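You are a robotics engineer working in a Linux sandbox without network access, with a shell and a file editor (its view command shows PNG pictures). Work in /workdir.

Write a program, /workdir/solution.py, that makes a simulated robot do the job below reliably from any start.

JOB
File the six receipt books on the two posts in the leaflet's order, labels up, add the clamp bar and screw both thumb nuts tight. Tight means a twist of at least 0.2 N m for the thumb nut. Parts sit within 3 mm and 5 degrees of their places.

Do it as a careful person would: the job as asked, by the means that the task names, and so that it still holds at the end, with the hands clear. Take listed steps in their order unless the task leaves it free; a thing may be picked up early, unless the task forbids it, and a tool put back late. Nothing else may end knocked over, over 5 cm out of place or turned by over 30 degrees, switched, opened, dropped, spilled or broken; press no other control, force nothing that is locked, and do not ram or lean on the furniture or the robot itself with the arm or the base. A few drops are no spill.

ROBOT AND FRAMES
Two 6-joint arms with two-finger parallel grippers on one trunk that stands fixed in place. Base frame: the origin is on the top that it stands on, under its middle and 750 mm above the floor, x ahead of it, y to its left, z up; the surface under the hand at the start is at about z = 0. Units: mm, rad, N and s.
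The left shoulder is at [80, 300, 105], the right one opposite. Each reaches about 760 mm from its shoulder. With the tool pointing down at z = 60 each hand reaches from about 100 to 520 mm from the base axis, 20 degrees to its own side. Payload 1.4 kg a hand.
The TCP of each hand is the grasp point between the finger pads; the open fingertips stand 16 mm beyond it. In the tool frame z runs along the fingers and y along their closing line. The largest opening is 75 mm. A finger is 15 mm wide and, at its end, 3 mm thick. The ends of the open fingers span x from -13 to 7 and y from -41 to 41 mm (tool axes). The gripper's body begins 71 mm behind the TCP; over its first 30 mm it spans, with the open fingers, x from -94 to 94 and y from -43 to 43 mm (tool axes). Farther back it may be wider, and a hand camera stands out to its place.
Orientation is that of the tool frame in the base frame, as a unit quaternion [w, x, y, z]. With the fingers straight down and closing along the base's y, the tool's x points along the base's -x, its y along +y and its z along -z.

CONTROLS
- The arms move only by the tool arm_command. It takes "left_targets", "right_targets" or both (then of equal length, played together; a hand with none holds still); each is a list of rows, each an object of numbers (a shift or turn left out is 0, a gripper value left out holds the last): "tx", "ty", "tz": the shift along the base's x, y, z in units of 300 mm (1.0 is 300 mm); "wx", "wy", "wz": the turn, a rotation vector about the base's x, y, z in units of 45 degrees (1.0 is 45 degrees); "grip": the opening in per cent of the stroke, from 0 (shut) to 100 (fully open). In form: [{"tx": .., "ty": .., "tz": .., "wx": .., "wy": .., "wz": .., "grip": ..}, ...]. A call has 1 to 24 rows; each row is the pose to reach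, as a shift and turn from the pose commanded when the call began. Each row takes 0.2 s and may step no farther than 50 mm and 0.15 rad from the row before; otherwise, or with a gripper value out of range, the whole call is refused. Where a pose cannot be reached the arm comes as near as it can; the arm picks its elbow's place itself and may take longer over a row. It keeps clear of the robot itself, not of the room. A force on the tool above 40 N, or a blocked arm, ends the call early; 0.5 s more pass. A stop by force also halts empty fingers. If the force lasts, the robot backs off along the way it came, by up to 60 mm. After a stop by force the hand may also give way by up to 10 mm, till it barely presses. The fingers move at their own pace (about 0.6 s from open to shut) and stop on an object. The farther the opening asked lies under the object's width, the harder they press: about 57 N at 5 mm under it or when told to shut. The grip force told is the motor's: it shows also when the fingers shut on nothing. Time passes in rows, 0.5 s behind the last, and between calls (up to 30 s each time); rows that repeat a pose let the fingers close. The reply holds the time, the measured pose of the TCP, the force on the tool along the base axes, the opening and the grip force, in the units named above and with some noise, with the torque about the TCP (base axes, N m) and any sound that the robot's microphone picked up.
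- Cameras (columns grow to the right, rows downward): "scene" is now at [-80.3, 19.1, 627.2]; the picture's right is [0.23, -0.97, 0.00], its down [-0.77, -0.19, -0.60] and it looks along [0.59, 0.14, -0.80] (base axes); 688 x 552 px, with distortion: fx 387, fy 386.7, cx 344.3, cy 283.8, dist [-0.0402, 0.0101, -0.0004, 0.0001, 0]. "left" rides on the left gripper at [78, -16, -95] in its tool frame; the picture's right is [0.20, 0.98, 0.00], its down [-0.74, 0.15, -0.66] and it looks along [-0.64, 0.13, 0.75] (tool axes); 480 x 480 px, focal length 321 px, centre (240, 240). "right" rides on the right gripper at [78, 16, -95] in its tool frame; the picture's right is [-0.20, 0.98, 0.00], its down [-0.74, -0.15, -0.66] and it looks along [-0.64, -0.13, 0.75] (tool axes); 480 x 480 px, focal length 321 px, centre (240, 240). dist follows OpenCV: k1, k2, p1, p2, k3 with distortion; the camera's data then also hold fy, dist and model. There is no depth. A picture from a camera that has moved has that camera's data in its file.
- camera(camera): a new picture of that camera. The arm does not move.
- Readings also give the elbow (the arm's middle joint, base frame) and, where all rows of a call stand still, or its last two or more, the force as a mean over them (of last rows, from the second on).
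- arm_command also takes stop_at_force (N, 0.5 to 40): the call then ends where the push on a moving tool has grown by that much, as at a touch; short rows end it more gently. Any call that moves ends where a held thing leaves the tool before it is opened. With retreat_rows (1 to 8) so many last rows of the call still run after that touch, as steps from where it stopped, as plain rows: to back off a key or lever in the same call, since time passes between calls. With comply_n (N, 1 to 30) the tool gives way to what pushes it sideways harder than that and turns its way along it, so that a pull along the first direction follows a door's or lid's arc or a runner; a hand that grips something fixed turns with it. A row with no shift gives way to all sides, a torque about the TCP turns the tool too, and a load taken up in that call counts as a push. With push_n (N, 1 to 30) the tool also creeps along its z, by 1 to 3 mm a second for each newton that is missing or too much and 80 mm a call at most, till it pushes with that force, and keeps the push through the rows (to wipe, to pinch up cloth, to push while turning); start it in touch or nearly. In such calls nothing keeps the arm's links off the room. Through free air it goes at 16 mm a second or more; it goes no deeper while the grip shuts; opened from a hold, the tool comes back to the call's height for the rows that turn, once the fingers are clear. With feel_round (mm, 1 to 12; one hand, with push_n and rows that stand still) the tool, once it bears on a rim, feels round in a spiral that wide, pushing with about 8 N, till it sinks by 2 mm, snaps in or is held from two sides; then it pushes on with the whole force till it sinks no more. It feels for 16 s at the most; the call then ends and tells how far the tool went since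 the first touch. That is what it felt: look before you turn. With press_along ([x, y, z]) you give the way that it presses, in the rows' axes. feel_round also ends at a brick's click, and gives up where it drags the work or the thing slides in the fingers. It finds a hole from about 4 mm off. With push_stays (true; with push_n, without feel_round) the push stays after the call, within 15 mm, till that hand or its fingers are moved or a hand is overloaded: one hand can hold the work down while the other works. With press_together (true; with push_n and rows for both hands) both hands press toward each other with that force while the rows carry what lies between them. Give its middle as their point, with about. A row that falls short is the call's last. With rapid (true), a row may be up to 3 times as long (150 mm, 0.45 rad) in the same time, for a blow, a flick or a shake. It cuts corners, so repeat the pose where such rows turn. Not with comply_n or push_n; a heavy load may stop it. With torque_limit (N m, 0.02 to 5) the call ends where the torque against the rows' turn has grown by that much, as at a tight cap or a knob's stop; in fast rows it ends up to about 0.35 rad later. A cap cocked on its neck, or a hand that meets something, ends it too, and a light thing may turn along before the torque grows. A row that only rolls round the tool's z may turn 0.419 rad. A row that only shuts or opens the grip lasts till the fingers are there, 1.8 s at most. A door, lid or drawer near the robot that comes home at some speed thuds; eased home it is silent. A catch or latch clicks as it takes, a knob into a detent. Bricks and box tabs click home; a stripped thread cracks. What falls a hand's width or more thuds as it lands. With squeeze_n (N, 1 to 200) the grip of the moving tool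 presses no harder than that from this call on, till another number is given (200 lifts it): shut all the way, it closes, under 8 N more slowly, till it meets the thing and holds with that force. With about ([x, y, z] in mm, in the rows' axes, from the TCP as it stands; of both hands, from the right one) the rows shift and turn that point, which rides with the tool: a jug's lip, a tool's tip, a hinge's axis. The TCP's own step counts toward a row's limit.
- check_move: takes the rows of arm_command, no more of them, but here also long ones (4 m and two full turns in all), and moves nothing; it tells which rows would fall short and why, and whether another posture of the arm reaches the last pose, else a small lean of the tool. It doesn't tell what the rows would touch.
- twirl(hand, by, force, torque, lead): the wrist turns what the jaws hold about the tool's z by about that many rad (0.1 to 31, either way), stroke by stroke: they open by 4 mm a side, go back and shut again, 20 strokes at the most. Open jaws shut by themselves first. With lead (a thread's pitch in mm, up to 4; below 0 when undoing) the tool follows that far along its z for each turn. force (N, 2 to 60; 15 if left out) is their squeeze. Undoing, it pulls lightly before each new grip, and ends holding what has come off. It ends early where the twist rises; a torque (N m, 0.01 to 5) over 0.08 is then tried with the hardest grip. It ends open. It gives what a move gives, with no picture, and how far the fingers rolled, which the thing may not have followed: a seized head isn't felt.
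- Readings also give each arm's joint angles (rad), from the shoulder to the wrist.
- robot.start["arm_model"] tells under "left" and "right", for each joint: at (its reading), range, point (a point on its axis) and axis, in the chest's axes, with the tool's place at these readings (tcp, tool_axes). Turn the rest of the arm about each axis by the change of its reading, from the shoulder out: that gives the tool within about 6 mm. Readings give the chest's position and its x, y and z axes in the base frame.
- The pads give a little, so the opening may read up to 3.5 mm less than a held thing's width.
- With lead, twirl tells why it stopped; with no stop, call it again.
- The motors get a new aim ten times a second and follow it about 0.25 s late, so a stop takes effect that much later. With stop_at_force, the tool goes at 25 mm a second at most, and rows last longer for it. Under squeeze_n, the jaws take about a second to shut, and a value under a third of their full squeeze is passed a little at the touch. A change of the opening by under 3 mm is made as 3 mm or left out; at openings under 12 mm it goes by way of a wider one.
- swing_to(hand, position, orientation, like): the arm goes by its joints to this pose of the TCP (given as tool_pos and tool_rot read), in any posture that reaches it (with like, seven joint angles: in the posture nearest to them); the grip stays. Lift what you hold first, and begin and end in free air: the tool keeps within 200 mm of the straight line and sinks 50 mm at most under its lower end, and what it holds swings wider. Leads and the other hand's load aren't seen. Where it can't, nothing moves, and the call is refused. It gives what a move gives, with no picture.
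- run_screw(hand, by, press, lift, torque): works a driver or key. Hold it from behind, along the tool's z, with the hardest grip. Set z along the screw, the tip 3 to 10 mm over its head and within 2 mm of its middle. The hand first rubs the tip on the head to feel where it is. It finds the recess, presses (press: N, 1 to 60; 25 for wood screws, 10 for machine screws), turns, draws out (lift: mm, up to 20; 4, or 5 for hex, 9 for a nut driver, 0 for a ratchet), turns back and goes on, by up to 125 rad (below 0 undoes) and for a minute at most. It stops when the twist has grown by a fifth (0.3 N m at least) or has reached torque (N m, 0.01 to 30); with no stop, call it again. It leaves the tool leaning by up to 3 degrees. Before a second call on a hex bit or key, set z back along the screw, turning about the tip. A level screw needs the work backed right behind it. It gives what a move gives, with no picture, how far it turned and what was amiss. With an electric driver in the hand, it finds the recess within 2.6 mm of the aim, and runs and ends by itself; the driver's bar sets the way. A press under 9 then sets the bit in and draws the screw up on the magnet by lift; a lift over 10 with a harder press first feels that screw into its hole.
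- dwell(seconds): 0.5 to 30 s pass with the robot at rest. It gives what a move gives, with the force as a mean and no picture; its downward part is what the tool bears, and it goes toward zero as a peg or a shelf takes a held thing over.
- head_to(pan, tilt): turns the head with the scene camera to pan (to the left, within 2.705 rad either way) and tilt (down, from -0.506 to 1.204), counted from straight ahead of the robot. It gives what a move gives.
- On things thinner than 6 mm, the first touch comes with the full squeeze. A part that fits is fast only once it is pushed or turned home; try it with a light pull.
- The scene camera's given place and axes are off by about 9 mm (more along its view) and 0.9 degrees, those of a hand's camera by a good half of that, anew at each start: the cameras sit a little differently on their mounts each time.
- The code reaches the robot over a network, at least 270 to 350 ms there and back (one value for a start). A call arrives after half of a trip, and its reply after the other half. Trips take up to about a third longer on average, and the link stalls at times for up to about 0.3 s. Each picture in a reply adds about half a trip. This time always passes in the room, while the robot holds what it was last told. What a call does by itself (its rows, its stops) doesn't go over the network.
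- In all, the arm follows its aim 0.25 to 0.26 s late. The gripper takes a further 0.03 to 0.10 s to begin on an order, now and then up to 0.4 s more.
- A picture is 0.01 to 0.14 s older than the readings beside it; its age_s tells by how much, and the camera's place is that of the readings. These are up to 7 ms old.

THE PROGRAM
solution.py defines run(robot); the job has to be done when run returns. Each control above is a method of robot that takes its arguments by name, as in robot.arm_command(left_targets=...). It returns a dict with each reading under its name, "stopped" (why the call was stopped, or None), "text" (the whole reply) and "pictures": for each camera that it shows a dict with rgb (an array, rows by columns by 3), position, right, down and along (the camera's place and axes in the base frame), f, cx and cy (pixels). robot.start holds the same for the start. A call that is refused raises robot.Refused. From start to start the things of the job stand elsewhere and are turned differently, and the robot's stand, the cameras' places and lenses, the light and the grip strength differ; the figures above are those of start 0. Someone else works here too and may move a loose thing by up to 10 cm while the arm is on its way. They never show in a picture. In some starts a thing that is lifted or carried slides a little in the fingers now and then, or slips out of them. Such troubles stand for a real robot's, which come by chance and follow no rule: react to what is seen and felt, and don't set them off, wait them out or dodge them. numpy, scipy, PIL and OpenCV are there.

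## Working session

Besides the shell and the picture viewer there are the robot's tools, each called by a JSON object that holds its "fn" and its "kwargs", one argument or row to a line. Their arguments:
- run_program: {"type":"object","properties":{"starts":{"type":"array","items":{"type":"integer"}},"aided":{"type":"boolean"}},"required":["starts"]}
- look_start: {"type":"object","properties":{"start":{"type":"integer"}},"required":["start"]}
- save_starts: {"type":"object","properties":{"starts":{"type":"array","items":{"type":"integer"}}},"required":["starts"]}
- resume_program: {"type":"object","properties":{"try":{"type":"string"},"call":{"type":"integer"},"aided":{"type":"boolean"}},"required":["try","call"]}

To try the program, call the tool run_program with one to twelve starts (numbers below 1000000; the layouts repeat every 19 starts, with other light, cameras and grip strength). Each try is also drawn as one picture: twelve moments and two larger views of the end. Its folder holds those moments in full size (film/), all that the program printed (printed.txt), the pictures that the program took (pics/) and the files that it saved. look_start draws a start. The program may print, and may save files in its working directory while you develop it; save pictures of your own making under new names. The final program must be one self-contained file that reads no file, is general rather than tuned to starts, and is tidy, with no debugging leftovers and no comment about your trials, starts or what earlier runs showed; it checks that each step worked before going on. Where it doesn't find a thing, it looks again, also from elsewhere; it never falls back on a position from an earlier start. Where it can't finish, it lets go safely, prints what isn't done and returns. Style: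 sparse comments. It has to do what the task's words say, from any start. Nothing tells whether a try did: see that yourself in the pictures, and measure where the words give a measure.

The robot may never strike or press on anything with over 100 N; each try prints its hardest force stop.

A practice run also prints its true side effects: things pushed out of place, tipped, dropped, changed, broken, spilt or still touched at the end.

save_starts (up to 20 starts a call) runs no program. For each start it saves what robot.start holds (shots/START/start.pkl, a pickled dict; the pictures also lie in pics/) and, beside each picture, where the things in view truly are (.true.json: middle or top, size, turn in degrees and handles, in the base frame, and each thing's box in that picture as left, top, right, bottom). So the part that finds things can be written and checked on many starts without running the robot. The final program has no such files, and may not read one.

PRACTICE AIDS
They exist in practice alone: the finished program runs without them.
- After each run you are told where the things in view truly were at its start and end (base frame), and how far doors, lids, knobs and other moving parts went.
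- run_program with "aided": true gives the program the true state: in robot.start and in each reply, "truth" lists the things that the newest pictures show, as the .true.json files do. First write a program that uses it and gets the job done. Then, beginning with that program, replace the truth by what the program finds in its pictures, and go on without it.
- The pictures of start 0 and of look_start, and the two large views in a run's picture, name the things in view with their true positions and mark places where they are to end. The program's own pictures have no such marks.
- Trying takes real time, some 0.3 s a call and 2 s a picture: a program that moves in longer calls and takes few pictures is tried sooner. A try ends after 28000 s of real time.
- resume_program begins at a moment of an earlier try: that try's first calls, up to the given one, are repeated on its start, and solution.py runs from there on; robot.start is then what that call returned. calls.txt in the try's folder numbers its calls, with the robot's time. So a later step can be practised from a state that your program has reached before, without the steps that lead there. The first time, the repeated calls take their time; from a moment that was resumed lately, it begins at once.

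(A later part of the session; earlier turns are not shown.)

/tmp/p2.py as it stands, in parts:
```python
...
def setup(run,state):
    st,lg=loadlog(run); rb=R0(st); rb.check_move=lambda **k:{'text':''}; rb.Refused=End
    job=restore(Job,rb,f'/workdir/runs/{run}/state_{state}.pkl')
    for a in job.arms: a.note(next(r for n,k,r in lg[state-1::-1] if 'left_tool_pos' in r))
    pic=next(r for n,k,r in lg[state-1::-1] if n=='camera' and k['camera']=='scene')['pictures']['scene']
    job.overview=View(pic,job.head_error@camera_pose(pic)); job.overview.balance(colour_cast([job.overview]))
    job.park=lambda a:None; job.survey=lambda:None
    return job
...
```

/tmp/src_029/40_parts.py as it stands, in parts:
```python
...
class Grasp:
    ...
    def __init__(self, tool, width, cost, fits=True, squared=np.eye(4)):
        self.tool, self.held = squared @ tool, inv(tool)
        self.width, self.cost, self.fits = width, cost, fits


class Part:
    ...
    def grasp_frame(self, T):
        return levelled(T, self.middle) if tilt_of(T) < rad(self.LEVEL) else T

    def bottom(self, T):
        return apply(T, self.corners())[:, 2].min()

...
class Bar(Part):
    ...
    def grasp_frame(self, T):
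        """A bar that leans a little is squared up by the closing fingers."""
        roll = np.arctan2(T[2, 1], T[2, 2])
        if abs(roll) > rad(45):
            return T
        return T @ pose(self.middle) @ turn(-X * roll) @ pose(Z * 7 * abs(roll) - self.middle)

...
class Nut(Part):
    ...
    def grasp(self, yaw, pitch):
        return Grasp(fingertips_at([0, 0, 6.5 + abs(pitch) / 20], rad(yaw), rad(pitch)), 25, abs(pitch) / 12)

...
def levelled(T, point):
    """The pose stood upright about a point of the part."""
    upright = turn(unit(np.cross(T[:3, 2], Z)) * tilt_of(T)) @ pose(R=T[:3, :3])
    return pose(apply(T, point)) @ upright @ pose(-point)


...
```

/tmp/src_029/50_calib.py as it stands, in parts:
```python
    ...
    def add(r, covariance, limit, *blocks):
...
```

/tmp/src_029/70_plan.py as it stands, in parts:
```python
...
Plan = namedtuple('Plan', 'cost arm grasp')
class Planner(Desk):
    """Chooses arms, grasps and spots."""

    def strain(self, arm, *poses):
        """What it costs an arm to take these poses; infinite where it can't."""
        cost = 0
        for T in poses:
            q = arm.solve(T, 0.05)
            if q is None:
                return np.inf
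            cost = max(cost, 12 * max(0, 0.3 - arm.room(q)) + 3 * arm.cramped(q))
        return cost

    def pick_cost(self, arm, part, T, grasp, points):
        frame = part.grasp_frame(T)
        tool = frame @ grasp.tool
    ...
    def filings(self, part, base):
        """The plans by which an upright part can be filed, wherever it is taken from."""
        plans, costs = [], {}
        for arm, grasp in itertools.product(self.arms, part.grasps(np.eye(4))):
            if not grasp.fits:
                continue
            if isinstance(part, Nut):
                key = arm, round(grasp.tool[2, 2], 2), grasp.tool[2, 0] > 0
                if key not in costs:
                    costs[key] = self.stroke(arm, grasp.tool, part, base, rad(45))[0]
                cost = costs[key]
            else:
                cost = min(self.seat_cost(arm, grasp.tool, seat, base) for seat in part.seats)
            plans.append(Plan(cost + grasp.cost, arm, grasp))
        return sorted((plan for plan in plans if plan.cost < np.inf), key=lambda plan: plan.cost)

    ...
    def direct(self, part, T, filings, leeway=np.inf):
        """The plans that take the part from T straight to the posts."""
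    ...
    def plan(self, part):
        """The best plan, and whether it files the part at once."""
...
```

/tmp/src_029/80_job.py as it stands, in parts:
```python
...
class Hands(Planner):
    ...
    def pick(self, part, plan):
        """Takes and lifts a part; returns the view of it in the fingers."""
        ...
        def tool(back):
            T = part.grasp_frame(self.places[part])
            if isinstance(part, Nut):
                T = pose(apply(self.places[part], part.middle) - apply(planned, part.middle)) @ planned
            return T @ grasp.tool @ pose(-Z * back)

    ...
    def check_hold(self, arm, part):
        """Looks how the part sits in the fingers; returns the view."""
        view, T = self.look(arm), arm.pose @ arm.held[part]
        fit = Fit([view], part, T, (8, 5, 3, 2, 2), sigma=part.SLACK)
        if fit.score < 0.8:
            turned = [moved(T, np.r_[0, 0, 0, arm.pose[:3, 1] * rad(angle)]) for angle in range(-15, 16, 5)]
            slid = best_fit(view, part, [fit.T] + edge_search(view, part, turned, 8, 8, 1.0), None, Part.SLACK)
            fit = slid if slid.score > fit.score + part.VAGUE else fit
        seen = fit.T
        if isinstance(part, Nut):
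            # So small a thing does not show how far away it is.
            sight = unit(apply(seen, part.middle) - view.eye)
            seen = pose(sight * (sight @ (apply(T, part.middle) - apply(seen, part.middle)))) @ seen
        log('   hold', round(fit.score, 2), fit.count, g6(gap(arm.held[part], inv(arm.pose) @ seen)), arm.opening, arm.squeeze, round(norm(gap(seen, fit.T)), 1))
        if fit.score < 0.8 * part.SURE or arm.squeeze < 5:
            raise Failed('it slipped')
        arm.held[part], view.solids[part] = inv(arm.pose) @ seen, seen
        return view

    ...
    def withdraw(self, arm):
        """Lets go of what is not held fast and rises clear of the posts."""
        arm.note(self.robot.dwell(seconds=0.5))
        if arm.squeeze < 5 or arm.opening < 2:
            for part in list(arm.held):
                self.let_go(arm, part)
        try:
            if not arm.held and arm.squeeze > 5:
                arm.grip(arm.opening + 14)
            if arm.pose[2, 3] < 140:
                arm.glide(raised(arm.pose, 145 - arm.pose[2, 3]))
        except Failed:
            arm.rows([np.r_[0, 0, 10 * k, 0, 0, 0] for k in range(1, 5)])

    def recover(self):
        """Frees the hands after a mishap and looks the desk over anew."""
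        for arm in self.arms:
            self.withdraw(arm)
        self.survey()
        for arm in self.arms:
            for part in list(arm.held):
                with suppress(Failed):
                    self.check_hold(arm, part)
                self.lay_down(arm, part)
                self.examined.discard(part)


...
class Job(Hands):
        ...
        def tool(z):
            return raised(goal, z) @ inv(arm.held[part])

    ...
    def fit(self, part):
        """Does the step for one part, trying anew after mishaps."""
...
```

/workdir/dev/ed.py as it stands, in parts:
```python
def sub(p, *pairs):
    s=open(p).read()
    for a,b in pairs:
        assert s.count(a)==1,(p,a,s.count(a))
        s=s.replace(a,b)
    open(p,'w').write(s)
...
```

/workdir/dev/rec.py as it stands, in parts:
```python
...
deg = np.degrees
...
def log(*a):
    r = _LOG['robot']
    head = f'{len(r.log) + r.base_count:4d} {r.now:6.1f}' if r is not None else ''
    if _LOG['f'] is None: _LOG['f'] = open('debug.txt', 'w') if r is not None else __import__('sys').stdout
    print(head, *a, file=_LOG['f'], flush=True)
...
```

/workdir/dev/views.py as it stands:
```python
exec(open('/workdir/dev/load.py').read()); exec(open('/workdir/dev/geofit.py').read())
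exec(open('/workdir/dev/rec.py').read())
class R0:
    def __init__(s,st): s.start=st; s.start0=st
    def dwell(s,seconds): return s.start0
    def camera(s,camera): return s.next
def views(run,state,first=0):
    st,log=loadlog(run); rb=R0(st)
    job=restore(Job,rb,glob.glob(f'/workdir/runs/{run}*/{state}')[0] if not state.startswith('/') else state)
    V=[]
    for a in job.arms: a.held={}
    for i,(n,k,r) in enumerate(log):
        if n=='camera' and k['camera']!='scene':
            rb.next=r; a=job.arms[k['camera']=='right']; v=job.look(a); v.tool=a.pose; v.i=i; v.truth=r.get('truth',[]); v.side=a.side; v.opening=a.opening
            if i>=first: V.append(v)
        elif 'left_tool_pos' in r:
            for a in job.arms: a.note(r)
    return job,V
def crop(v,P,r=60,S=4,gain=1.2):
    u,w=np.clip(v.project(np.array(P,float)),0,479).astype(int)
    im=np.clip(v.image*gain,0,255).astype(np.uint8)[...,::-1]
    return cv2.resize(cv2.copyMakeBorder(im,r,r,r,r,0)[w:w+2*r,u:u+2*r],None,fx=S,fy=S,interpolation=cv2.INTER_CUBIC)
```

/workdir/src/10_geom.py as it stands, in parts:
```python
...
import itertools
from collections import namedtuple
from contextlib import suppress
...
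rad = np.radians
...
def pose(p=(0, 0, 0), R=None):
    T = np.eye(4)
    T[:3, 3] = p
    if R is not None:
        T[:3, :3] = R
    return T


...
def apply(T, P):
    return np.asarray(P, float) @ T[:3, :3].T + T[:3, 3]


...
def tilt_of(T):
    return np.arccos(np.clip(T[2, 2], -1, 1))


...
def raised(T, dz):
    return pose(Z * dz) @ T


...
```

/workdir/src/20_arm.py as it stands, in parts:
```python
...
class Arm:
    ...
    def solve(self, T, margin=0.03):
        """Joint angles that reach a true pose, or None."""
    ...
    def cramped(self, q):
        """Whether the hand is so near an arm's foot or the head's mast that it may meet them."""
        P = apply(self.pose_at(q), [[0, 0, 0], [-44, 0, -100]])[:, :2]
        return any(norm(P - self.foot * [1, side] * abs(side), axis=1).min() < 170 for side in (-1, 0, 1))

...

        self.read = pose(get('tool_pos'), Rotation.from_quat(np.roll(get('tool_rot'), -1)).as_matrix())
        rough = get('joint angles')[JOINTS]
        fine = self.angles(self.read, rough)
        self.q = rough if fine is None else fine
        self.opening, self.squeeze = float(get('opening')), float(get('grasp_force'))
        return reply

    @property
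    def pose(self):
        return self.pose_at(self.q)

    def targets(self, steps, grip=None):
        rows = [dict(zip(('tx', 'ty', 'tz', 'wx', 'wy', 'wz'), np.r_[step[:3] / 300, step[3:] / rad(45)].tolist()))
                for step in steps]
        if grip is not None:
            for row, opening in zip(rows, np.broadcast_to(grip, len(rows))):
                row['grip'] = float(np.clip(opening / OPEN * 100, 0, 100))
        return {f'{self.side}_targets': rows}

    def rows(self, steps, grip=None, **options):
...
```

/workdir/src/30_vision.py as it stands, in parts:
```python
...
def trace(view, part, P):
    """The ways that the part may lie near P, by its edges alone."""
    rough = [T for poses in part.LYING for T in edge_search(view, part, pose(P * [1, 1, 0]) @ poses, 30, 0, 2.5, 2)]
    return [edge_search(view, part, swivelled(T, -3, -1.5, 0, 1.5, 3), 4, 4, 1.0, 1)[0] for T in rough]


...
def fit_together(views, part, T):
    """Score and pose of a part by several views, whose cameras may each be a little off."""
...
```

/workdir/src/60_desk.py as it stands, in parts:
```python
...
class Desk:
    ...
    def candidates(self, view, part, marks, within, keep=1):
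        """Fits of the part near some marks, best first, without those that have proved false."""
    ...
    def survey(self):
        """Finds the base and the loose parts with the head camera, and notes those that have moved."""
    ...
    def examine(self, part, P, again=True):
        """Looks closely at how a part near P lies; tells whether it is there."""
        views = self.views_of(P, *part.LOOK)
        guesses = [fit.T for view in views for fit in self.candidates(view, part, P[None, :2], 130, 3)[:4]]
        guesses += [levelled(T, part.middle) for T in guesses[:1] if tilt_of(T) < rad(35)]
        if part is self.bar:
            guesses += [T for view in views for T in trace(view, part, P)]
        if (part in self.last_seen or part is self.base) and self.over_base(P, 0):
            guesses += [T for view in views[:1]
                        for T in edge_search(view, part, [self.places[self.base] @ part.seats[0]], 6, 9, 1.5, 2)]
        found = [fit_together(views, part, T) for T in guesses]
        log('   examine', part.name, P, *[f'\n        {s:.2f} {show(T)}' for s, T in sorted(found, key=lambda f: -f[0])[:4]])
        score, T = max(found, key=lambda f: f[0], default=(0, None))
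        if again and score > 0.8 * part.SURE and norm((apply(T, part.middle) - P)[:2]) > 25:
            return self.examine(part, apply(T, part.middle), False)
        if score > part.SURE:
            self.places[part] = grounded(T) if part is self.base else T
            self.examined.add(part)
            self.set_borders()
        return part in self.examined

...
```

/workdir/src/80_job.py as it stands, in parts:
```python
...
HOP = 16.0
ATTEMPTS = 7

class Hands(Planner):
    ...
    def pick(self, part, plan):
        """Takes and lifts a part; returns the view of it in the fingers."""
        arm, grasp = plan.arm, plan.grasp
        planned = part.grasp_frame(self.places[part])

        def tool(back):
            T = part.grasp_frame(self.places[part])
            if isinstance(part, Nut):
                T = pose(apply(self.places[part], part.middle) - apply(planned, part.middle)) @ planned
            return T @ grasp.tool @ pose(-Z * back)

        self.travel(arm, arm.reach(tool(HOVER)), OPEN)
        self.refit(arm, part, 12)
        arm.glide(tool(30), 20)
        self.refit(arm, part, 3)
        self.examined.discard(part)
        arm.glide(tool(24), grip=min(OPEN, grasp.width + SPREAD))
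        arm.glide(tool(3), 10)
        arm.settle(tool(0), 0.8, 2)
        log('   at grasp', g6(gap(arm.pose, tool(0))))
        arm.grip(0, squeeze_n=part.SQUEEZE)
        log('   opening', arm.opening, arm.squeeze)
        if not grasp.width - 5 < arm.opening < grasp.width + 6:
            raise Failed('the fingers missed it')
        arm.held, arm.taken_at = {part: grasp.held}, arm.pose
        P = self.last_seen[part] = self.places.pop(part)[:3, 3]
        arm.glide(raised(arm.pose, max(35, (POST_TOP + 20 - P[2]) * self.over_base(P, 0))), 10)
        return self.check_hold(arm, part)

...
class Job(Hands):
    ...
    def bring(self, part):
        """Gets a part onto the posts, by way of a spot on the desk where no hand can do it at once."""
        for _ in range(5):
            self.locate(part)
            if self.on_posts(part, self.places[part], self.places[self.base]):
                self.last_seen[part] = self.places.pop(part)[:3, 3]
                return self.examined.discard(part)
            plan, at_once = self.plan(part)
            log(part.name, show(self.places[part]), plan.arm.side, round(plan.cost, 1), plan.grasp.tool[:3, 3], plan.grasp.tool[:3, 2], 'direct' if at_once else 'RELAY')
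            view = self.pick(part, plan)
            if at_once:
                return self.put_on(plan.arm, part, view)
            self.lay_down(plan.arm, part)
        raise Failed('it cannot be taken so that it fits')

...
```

```bash
cd /workdir && cat dev/rec.py && cat > /tmp/barex.py <<'EOF'
exec(open('/workdir/dev/views.py').read())
import sys,os
VERBOSE=False
def best(job,vs,P,slide):
    bar=job.bar
    guesses=[fit.T for view in vs for fit in job.candidates(view,bar,P[None,:2],130,3)[:4]]
    guesses+=[levelled(T,bar.middle) for T in guesses[:1] if tilt_of(T)<rad(35)]
    guesses+=[T for view in vs for T in trace(view,bar,P)]
    found=sorted((fit_together(vs,bar,T) for T in guesses),key=lambda f:-f[0])
    more=found+[fit_together(vs,bar,T@pose(X*x)) for _,T in found[:3] for x in range(-48,49,6)]
    return found[0],max(more,key=lambda f:f[0])
runs=sorted(d for d in glob.glob('/workdir/runs/02[5-9]_start*') if os.path.exists(d+'/log.pkl'))
for d in runs[int(sys.argv[1])::2]:
    txt=open(d+'/debug.txt').read()
    ex=[(int(m[1]),m[2],np.array(m[3].split(),float)) for m in re.finditer(r'^ *(\d+) +[\d.]+ +examine (clamp bar|first thumb nut) \[(.*?)\]',txt,re.M)]
    cps=[int(m[1]) for m in re.finditer(r'CHECKPOINT (\d+) June',txt)]
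    if not cps: continue
    job,V=views(os.path.basename(d),f'state_{cps[0]}.pkl',cps[0])
    seen_nut=False
    for c,name,P in ex:
        if name!='clamp bar':
            if seen_nut: continue
            seen_nut=True
        vs=[v for v in V if c-5<v.i<c][-2:]
        if not vs: continue
        tr=[np.array(t['centre']) for t in vs[0].truth if 'clamp' in t['name']]
        out=[]
        for s,T in best(job,vs,P,True):
            out.append(f'{s:.2f} err {norm(apply(T,[0,0,6])[:2]-tr[0][:2]) if tr else -1:5.1f} z {job.bar.bottom(T):5.1f} tilt {deg(tilt_of(T)):3.0f}')
        print(os.path.basename(d),c,name[:5],' | '.join(out),flush=True)
EOF
(python3 /tmp/barex.py 0 > /tmp/barex0.txt 2>&1 &) ; OMP_NUM_THREADS=1 timeout 570 python3 /tmp/barex.py 1 > /tmp/barex1.txt 2>&1; sort -k3,3 -k1,1 /tmp/barex0.txt /tmp/barex1.txt
```

```text
import pickle, time, traceback
np.set_printoptions(linewidth=200, suppress=True, precision=2)
deg = np.degrees
def show(T): return f'({T[0,3]:.1f},{T[1,3]:.1f},{T[2,3]:.1f}) yaw {deg(yaw_of(T)):.1f} up {deg(T[:2,2])}'
def g6(x): return np.r_[x[:3], deg(x[3:])].round(1)
class Rec:
    def __init__(s, robot):
        s._r = robot; s.start = robot.start; s.Refused = robot.Refused; s.log = []; s.base_count = 0; s.now = 0.0; _LOG['robot'] = s
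    def __getattr__(s, name):
        f = getattr(s._r, name)
        def call(**kw):
            rep = f(**kw); s.log.append((name, kw, rep)); s.now = rep.get('time', s.now) or s.now
            return rep
        return call
    def save(s):
        def pack(r):
            r = dict(r); r['pictures'] = {c: {**p, 'rgb': cv2.imencode('.png', p['rgb'], [16, 1])[1]} for c, p in r.get('pictures', {}).items()}
            return r
        pickle.dump((pack(s.start), [(n, k, pack(r)) for n, k, r in s.log]), open('log.pkl', 'wb'))
def checkpoint(job, tag=''):
    n = len(job.robot.log) + getattr(job.robot, 'base_count', 0)
    arms = [{k: getattr(a, k) for k in ('offsets', 'shift', 'mount', 'given_mount', 'cast', 'camera_shifts', 'home', 'points', 'axes', 'tool', 'foot', 'limits')} for a in job.arms]
    for a, d in zip(job.arms, arms): d['held'] = {p.name: H for p, H in a.held.items()}
    st = dict(arms=arms, places={p.name: T for p, T in job.places.items()}, filed=[p.name for p in job.base.filed], examined=[p.name for p in job.examined],
              rest={k: getattr(job, k) for k in ('head_error', 'far_edge', 'sides', 'spots_seen')}, last_seen={p.name: P for p, P in job.last_seen.items()}, start={k: v for k, v in job.robot.start.items() if k != 'truth'}, n=n)
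    pickle.dump(st, open(f'state_{n}.pkl', 'wb')); log('CHECKPOINT', n, tag)
def restore(cls, robot, path):
    st = pickle.load(open(path, 'rb')); live = robot.start
    robot.start = st['start']; robot.base_count = st['n']
    job = cls(robot); names = {p.name: p for p in [job.base] + job.parts}
    for a, d in zip(job.arms, st['arms']):
        a.__dict__.update(d); a.held = {names[k]: H for k, H in d['held'].items()}
    job.places = {names[k]: T for k, T in st['places'].items()}; job.base.filed = [names[k] for k in st['filed']]
    job.examined = {names[k] for k in st['examined']}; job.__dict__.update(st['rest']); job.overview = True
    job.last_seen = {names[k]: P for k, P in st.get('last_seen', {}).items()}
    rep = robot.dwell(seconds=0.5)
    for a in job.arms: a.note(rep)
    return job
_LOG = {'f': None, 'robot': None}
def log(*a):
    r = _LOG['robot']
    head = f'{len(r.log) + r.base_count:4d} {r.now:6.1f}' if r is not None else ''
    if _LOG['f'] is None: _LOG['f'] = open('debug.txt', 'w') if r is not None else __import__('sys').stdout
    print(head, *a, file=_LOG['f'], flush=True)
def true_nut(job, arm, start):
    r = job.robot.camera(camera=arm.side)
    t = [t for t in r.get('truth', []) if t['name'] == 'thumb nut' and norm(np.array(t['centre'][:2]) - start[:2, 3]) < 15]
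    return (t[0]['yaw'], t[0]['centre'][2]) if t else None
PROBE_FROM = 8
def probe(job, arm, start, tool, reached):
    if len(job.base.filed) < PROBE_FROM: return
    log('      PROBE before', true_nut(job, arm, start))
    arm.grip(NUT_OPENING)
    if reached > 0.05: arm.rows(job.arc(arm, start, tool, reached, 0, 0.14))
    arm.settle(start @ tool, 0.7, 2); arm.grip(0, squeeze_n=HARDEST)
    log('      PROBE gripped', true_nut(job, arm, start), arm.reply[f'{arm.side}_ft_torque'], arm.opening)
    for k in range(5):
        rows = job.arc(arm, start, tool, rad(6 * k), rad(6 * k + 6), 0.03)
        arm.rows(rows + rows[-1:] * 3)
        log('      PROBE', 6 * k + 6, round(deg(wrap(yaw_of(start) - yaw_of(arm.pose @ inv(tool)))), 1), true_nut(job, arm, start), arm.reply[f'{arm.side}_ft_torque'])
_note = Arm.note
def _note2(self, reply):
    self.force, self.reply = np.array(reply[f'{self.side}_wrist_force']), reply
    return _note(self, reply)
Arm.note = _note2
def nudge(x): return pose(x[:3], rot(x[3:6]))
025_start190 255 clamp 0.78 err   2.1 z   0.7 tilt  12 | 0.78 err   2.1 z   0.7 tilt  12
025_start191 239 clamp 0.81 err   1.5 z   7.5 tilt   0 | 0.81 err   1.5 z   7.5 tilt   0
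025_start192 266 clamp 0.82 err   1.9 z   0.7 tilt  15 | 0.82 err   1.9 z   0.7 tilt  15
025_start193 289 clamp 0.85 err   2.7 z   4.6 tilt   4 | 0.85 err   2.7 z   4.6 tilt   4
025_start194 249 clamp 0.88 err   1.9 z   3.8 tilt   7 | 0.88 err   1.9 z   3.8 tilt   7
025_start196 207 clamp 0.86 err   0.9 z   6.1 tilt   1 | 0.86 err   0.9 z   6.1 tilt   1
025_start197 229 clamp 0.87 err   3.3 z  -1.8 tilt 100 | 0.87 err   3.4 z  -1.8 tilt 100
025_start197 257 clamp 0.79 err   1.9 z   2.5 tilt   0 | 0.79 err   1.9 z   2.5 tilt   0
025_start199 214 clamp 0.79 err   1.5 z   7.0 tilt   3 | 0.79 err   1.5 z   7.0 tilt   3
025_start205 240 clamp 0.85 err   2.3 z   5.9 tilt   2 | 0.85 err   2.3 z   5.9 tilt   2
025_start207 251 clamp 0.90 err   1.4 z   5.4 tilt   1 | 0.90 err   1.4 z   5.4 tilt   1
027_start247 277 clamp 0.74 err   1.9 z  -0.8 tilt  12 | 0.74 err   1.9 z  -0.8 tilt  12
027_start249 275 clamp 0.91 err   0.8 z   1.6 tilt  11 | 0.91 err   0.8 z   1.6 tilt  11
027_start250 355 clamp 0.84 err   5.2 z   7.8 tilt   3 | 0.84 err   5.2 z   7.8 tilt   3
027_start251 258 clamp 0.84 err   1.5 z   0.7 tilt   7 | 0.84 err   1.5 z   0.7 tilt   7
027_start253 203 clamp 0.86 err   1.6 z   4.6 tilt   1 | 0.86 err   1.6 z   4.6 tilt   1
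027_start254 202 clamp 0.69 err   3.5 z  -1.1 tilt 101 | 0.69 err   3.5 z  -1.1 tilt 101
027_start254 241 clamp 0.83 err   0.7 z   2.2 tilt   0 | 0.83 err   0.7 z   2.2 tilt   0
027_start256 204 clamp 0.79 err   1.3 z   8.0 tilt   2 | 0.79 err   1.3 z   8.0 tilt   2
027_start258 235 clamp 0.83 err   6.1 z  -0.3 tilt 103 | 0.84 err   7.4 z   0.0 tilt 103
027_start258 258 clamp 0.85 err   1.5 z  -0.2 tilt   2 | 0.85 err   1.5 z  -0.3 tilt   2
027_start262 268 clamp 0.82 err   1.4 z   6.3 tilt   2 | 0.82 err   1.4 z   6.3 tilt   2
027_start262 346 clamp 0.77 err   1.4 z   0.7 tilt   0 | 0.78 err   1.4 z   0.5 tilt   0
027_start263 276 clamp 0.81 err   2.5 z   0.8 tilt  19 | 0.81 err   2.5 z   0.8 tilt  19
027_start264 285 clamp 0.89 err   3.2 z   4.5 tilt   2 | 0.89 err   3.2 z   4.5 tilt   2
027_start265 272 clamp 0.85 err   3.5 z   4.7 tilt   2 | 0.85 err   3.5 z   4.7 tilt   2
029_start267 239 clamp 0.77 err   1.7 z   6.0 tilt   2 | 0.77 err   1.7 z   5.9 tilt   2
029_start269 285 clamp 0.82 err   3.4 z   3.4 tilt   3 | 0.82 err   3.4 z   3.4 tilt   3
029_start271 219 clamp 0.87 err   1.0 z   4.2 tilt   1 | 0.87 err   1.0 z   4.2 tilt   1
029_start272 205 clamp 0.86 err   0.7 z   6.2 tilt   1 | 0.86 err   0.7 z   6.2 tilt   1
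029_start273 261 clamp 0.89 err   3.5 z  -2.4 tilt  99 | 0.89 err   3.5 z  -2.4 tilt  99
029_start273 300 clamp 0.80 err   2.5 z   1.4 tilt   2 | 0.80 err   2.5 z   1.4 tilt   2
029_start274 260 clamp 0.79 err   1.4 z   5.4 tilt   1 | 0.79 err   1.4 z   5.4 tilt   1
029_start276 218 clamp 0.81 err   1.1 z   6.5 tilt   1 | 0.81 err   1.1 z   6.5 tilt   1
029_start277 211 clamp 0.63 err  29.5 z   4.0 tilt  96 | 0.89 err   4.5 z   2.7 tilt  93
029_start277 234 clamp 0.41 err 141.9 z   6.0 tilt  90 | 0.42 err 140.7 z   4.9 tilt  89
029_start277 238 clamp 0.54 err 118.4 z   4.1 tilt 176 | 0.58 err 111.1 z   3.9 tilt 176
029_start277 248 clamp 0.60 err  33.4 z   8.3 tilt 109 | 0.86 err   4.2 z   6.0 tilt 110
029_start277 271 clamp 0.89 err   1.3 z   0.3 tilt   1 | 0.89 err   1.3 z   0.3 tilt   1
029_start278 235 clamp 0.79 err   0.3 z   0.4 tilt  18 | 0.79 err   0.3 z   0.4 tilt  18
029_start280 268 clamp 0.81 err   1.4 z   6.0 tilt   2 | 0.81 err   1.4 z   6.0 tilt   2
029_start283 262 clamp 0.87 err   2.0 z   6.1 tilt   1 | 0.87 err   2.0 z   6.1 tilt   1
025_start190 283 first 0.14 err 359.3 z  -1.7 tilt 179 | 0.22 err 324.4 z  -2.8 tilt 177
025_start191 267 first 0.13 err 377.4 z  -1.5 tilt 173 | 0.20 err 346.5 z   0.9 tilt 169
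025_start192 295 first 0.24 err 211.0 z   0.7 tilt   7 | 0.28 err 193.3 z   2.2 tilt   7
025_start193 317 first 0.37 err 559.0 z  -2.0 tilt  14 | 0.38 err 578.9 z   0.7 tilt  15
025_start194 281 first 0.23 err 255.2 z   9.2 tilt 176 | 0.33 err 215.3 z   8.8 tilt 167
025_start196 237 first 0.65 err 233.4 z   3.2 tilt 101 | 0.65 err 233.4 z   3.2 tilt 101
025_start197 285 first 0.24 err 281.2 z  -2.9 tilt 176 | 0.31 err 284.4 z  -1.4 tilt 172
025_start199 253 first 0.41 err 317.1 z   1.1 tilt   3 | 0.45 err 333.6 z   2.3 tilt   0
025_start205 269 first 0.36 err 542.6 z  -1.3 tilt  95 | 0.40 err 559.7 z  -0.3 tilt  12
025_start207 281 first 0.19 err 194.9 z   5.9 tilt   1 | 0.25 err 182.1 z   4.4 tilt   2
027_start247 306 first 0.12 err 359.3 z   2.3 tilt 106 | 0.19 err 304.9 z  -0.4 tilt 175
027_start249 303 first 0.25 err 212.3 z   0.2 tilt   8 | 0.29 err 205.7 z   1.3 tilt   8
027_start250 410 first 0.20 err 288.6 z  -4.0 tilt 169 | 0.27 err 334.2 z  -3.5 tilt 168
027_start251 289 first 0.20 err 251.4 z   1.9 tilt 177 | 0.27 err 299.7 z  15.4 tilt 171
027_start253 234 first 0.69 err 237.8 z  -2.5 tilt 116 | 0.69 err 237.8 z  -2.5 tilt 116
027_start254 268 first 0.28 err 277.0 z   4.5 tilt 175 | 0.33 err 261.6 z   5.4 tilt 169
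027_start256 250 first 0.20 err 259.5 z   2.7 tilt 177 | 0.22 err 297.4 z  -2.5 tilt 179
027_start258 288 first 0.28 err 339.8 z   3.1 tilt 178 | 0.35 err 326.0 z   1.0 tilt 179
027_start262 386 first 0.43 err 557.3 z  -1.6 tilt  12 | 0.43 err 557.3 z  -1.6 tilt  12
027_start263 307 first 0.24 err 246.5 z  -2.3 tilt 175 | 0.32 err 286.4 z  -2.2 tilt 170
027_start264 342 first 0.20 err 195.0 z  -0.2 tilt   3 | 0.27 err 185.5 z  -3.0 tilt 168
027_start265 302 first 0.37 err  86.2 z   3.2 tilt  15 | 0.48 err  46.1 z   1.1 tilt  18
029_start267 270 first 0.33 err  87.8 z   5.1 tilt   1 | 0.36 err  78.7 z   3.9 tilt  10
029_start269 316 first 0.26 err 292.9 z  -1.7 tilt 173 | 0.31 err 332.3 z  -1.7 tilt 168
029_start271 250 first 0.16 err 160.4 z  -0.3 tilt 179 | 0.17 err 159.8 z  -0.3 tilt 179
029_start272 238 first 0.28 err 243.6 z  -0.9 tilt   5 | 0.29 err 239.9 z  -0.0 tilt  90
029_start273 330 first 0.20 err 266.9 z   2.1 tilt 178 | 0.27 err 306.4 z   1.0 tilt 177
029_start274 302 first 0.23 err 165.3 z   2.3 tilt 106 | 0.24 err 166.3 z   4.4 tilt  97
029_start276 249 first 0.15 err 293.5 z   3.5 tilt   2 | 0.25 err 327.7 z   5.2 tilt   5
029_start277 301 first 0.25 err 287.8 z   0.0 tilt 179 | 0.33 err 332.3 z  -2.1 tilt 175
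029_start278 264 first 0.16 err 464.8 z  -2.3 tilt 175 | 0.23 err 438.7 z  -1.3 tilt 175
029_start280 299 first 0.11 err 305.0 z   3.5 tilt   2 | 0.14 err 307.7 z  -3.4 tilt 173
029_start283 294 first 0.22 err 195.3 z  -0.3 tilt   6 | 0.25 err 182.2 z  -0.8 tilt   3
```

```bash
cd /workdir && cat dev/ed.py && python3 - <<'EOF'
exec(open('dev/ed.py').read())
sub('src/10_geom.py',("from collections import namedtuple","from collections import Counter, namedtuple"))
sub('src/40_parts.py',("""        self.width, self.cost, self.fits = width, cost, fits
""","""        self.width, self.cost, self.fits = width, cost, fits
        self.key = tuple(self.tool.round(2).ravel())
"""))
sub('src/60_desk.py',("""        found = [fit_together(views, part, T) for T in guesses]
""","""        found = sorted((fit_together(views, part, T) for T in guesses), key=lambda f: -f[0])
        if part is self.bar:
            # Its long edges fit anywhere along it.
            found += [fit_together(views, part, T @ pose(X * x)) for _, T in found[:3] for x in range(-48, 49, 6)]
"""))
sub('src/70_plan.py',('''    """Chooses arms, grasps and spots."""

''','''    """Chooses arms, grasps and spots."""

    def __init__(self, robot):
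        super().__init__(robot)
        self.tried = Counter()

'''),
("""            q = arm.solve(T, 0.05)
            if q is None:
                return np.inf
            cost = max(cost, 12 * max(0, 0.3 - arm.room(q)) + 3 * arm.cramped(q))
""","""            q = arm.solve(T)
            if q is None:
                return np.inf
            room = arm.room(q)
            cost = max(cost, 12 * max(0, 0.3 - room) + 50 * max(0, 0.12 - room) + 3 * arm.cramped(q))
"""),
("plans.append(Plan(cost + grasp.cost, arm, grasp))","plans.append(Plan(cost + grasp.cost + self.tried[part, arm, grasp.key], arm, grasp))"))
sub('src/80_job.py',("ATTEMPTS = 7","ATTEMPTS = 10"),
("if not grasp.width - 5 < arm.opening < grasp.width + 6:","if not max(grasp.width - 5, 1.5) < arm.opening < grasp.width + 6:"),
("""            view = self.pick(part, plan)
""","""            self.tried[part, plan.arm, plan.grasp.key] += 1
            view = self.pick(part, plan)
"""))
EOF
cat /tmp/p2.py; cat dev/full.py; cat dev/build.sh
```

```text
def sub(p, *pairs):
    s=open(p).read()
    for a,b in pairs:
        assert s.count(a)==1,(p,a,s.count(a))
        s=s.replace(a,b)
    open(p,'w').write(s)
def between(p,a,b,new):
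    s=open(p).read(); i=s.index(a); j=s.index(b,i); open(p,'w').write(s[:i]+new+s[j:])
import sys
exec(open('/workdir/dev/views.py').read())
def setup(run,state):
    st,lg=loadlog(run); rb=R0(st); rb.check_move=lambda **k:{'text':''}; rb.Refused=End
    job=restore(Job,rb,f'/workdir/runs/{run}/state_{state}.pkl')
    for a in job.arms: a.note(next(r for n,k,r in lg[state-1::-1] if 'left_tool_pos' in r))
    pic=next(r for n,k,r in lg[state-1::-1] if n=='camera' and k['camera']=='scene')['pictures']['scene']
    job.overview=View(pic,job.head_error@camera_pose(pic)); job.overview.balance(colour_cast([job.overview]))
    job.park=lambda a:None; job.survey=lambda:None
    return job
if __name__=='__main__':
  for run,state in (('026_start240',205),('026_start244',177)):
    job=setup(run,state); part=job.nuts[1]; T=job.places[part]; print(show(T),deg(tilt_of(T)))
    pts=job.obstacles(part); fil=job.filings(part,job.places[job.base])
    for arm in job.arms[1:]:
        for g in part.grasps(T):
            fr=part.grasp_frame(T); tool=fr@g.tool
            s=job.strain(arm,tool,tool@pose(-Z*30)); room=job.clearance(tool,41,pts,floor=apply(fr,part.lowest(fr))[2]-1)
            if s<np.inf: print(tool[:3,2],tool[:3,0],round(s,1),round(room,1), job.spot_for(arm,part,g.held,fil)[0] if room>.5 else '')
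_run = run
def _wrap():
    fit, prepare = Job.fit, Job.prepare
    def fit2(self, part):
        fit(self, part); checkpoint(self, part.name)
    def prepare2(self):
        prepare(self); checkpoint(self, 'calibrated')
        for a in self.arms: log('calib', a.side, deg(a.offsets), a.shift, g6(gap(a.given_mount, a.mount)))
        for p, T in self.places.items(): log('place', p.name, show(T), p in self.examined)
    Job.fit, Job.prepare = fit2, prepare2
_wrap()
def run(robot):
    robot = Rec(robot)
    try:
        _run(robot)
        log('END')
    except Exception:
        log(traceback.format_exc()); print(traceback.format_exc()[-300:])
    finally:
        robot.save()
#!/bin/bash
# usage: build.sh exp.py
cd /workdir; cat src/*.py dev/rec.py $1 > solution.py; python3 -c "import solution"
```

```bash
cd /workdir && python3 - <<'EOF'
exec(open('dev/ed.py').read())
sub('src/70_plan.py',("            q = arm.solve(T)\n            if q is None:\n                return np.inf\n","            q = arm.solve(T, 0.03 if arm.held else 0.05)\n            if q is None:\n                return np.inf\n"),
('''"""What it costs an arm to take these poses; infinite where it can't."""''','''"""What it costs an arm to take these poses; infinite where it can't. A free hand plans with more to spare."""'''))
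EOF
cat > /tmp/cmp.py <<'EOF'
__name__='x'
exec(open('/tmp/p2.py').read())
import os
VERBOSE=False
new=Planner.strain
def old(self,arm,*poses):
    cost=0
    for T in poses:
        q=arm.solve(T,0.05)
        if q is None: return np.inf
        cost=max(cost,12*max(0,0.3-arm.room(q))+3*arm.cramped(q))
    return cost
done=set()
runs=sorted((d for d in glob.glob('/workdir/runs/02[79]_start*') if os.path.exists(d+'/log.pkl')),reverse=True)
for d in runs:
    l=int(d.split('start')[1])%19
    if l in done or l%2!=int(sys.argv[1]): continue
    done.add(l)
    txt=open(d+'/debug.txt').read()
    cps=[int(m[1]) for m in re.finditer(r'CHECKPOINT (\d+) ',txt)]
    for k in range(6):
        if k>=len(cps): break
        job=setup(os.path.basename(d),cps[k]); part=job.parts[k]
        if part not in job.places: continue
        out=[]
        for f in (old,new):
            Planner.strain=f
            fil=job.filings(part,job.places[job.base]); pl=job.direct(part,job.places[part],fil)
            if not pl: out.append('relay'); continue
            p=pl[0]; base=job.places[job.base]
            tool=base@part.seats[0]@p.grasp.tool; rooms=[p.arm.room(p.arm.solve(T)) for T in (part.grasp_frame(job.places[part])@p.grasp.tool,part.grasp_frame(job.places[part])@p.grasp.tool@pose(-Z*30),tool,raised(tool,111-part.seats[0][2,3]))]
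            out.append(f'{p.arm.side[0]} x{p.grasp.tool[0,3]:5.0f} p{deg(np.arcsin(p.grasp.tool[0,2])):4.0f} c{p.cost:4.1f} room {np.round(rooms,2)}')
        if out[0].split(' c')[0]!=out[1].split(' c')[0] or 'relay' not in out[1] and min(rooms)<0.12: print(l,part.name[:3],' | '.join(out),flush=True)
EOF
export OMP_NUM_THREADS=1; (python3 /tmp/cmp.py 0 > /tmp/cmp0.txt 2>&1 &) ; timeout 570 python3 /tmp/cmp.py 1 > /tmp/cmp1.txt 2>&1; sleep 20; cat /tmp/cmp0.txt /tmp/cmp1.txt
```

```text
8 May l x    5 p -20 c 5.8 room [0.12 0.09 0.38 0.24] | l x  -11 p -20 c 7.1 room [0.17 0.14 0.33 0.17]
6 Feb l x   -5 p  20 c 4.7 room [0.56 0.51 0.12 0.12] | l x   -5 p  20 c 4.8 room [0.56 0.51 0.12 0.12]
4 Mar l x   13 p  10 c 7.8 room [0.46 0.33 0.11 0.11] | l x   13 p  10 c 8.2 room [0.46 0.33 0.11 0.11]
13 Jan r x    0 p   0 c 2.9 room [0.61 0.48 0.24 0.06] | r x    3 p -10 c 3.0 room [0.55 0.43 0.31 0.15]
11 May l x    0 p   0 c 3.0 room [0.34 0.23 0.3  0.12] | l x    0 p   0 c 3.3 room [0.34 0.23 0.3  0.12]
11 Jun l x   -5 p  20 c 5.3 room [0.15 0.12 0.38 0.24] | l x   -5 p  20 c 5.4 room [0.15 0.12 0.38 0.24]
7 Jan r x    5 p -20 c 4.7 room [0.56 0.44 0.43 0.11] | r x    5 p -20 c 5.1 room [0.56 0.44 0.43 0.11]
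5 Feb l x   -5 p  20 c 5.0 room [0.54 0.43 0.43 0.1 ] | l x   -8 p  30 c 5.9 room [0.56 0.44 0.51 0.29]
5 May l x  -19 p  10 c 4.9 room [0.45 0.33 0.08 0.08] | l x  -43 p  10 c 5.9 room [0.42 0.3  0.14 0.14]
```

```bash
cd /workdir && python3 - <<'EOF'
exec(open('dev/ed.py').read())
sub('src/20_arm.py',("""    def targets(self, steps, grip=None):""","""    @property
    def empty(self):
        return self.squeeze < 5 or self.opening < 1.5

    def targets(self, steps, grip=None):"""))
sub('src/80_job.py',("if not max(grasp.width - 5, 1.5) < arm.opening < grasp.width + 6:","if arm.opening < 1.5 or not grasp.width - 5 < arm.opening < grasp.width + 6:"),
("if fit.score < 0.8 * part.SURE or arm.squeeze < 5:","if fit.score < 0.8 * part.SURE or arm.empty:"),
("        if arm.squeeze < 5 or arm.opening < 2:\n","        if arm.empty:\n"),
("""        self.survey()
        for arm in self.arms:
            for part in list(arm.held):
""","""        self.survey()
        for arm in self.arms:
            if arm.held:
                self.withdraw(arm)
            for part in list(arm.held):
"""))
EOF
dev/build.sh dev/full.py; python3 - <<'EOF'
print([(s,s%19) for s in range(285,330)])
EOF
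```

```text
[(285, 0), (286, 1), (287, 2), (288, 3), (289, 4), (290, 5), (291, 6), (292, 7), (293, 8), (294, 9), (295, 10), (296, 11), (297, 12), (298, 13), (299, 14), (300, 15), (301, 16), (302, 17), (303, 18), (304, 0), (305, 1), (306, 2), (307, 3), (308, 4), (309, 5), (310, 6), (311, 7), (312, 8), (313, 9), (314, 10), (315, 11), (316, 12), (317, 13), (318, 14), (319, 15), (320, 16), (321, 17), (322, 18), (323, 0), (324, 1), (325, 2), (326, 3), (327, 4), (328, 5), (329, 6)]
```

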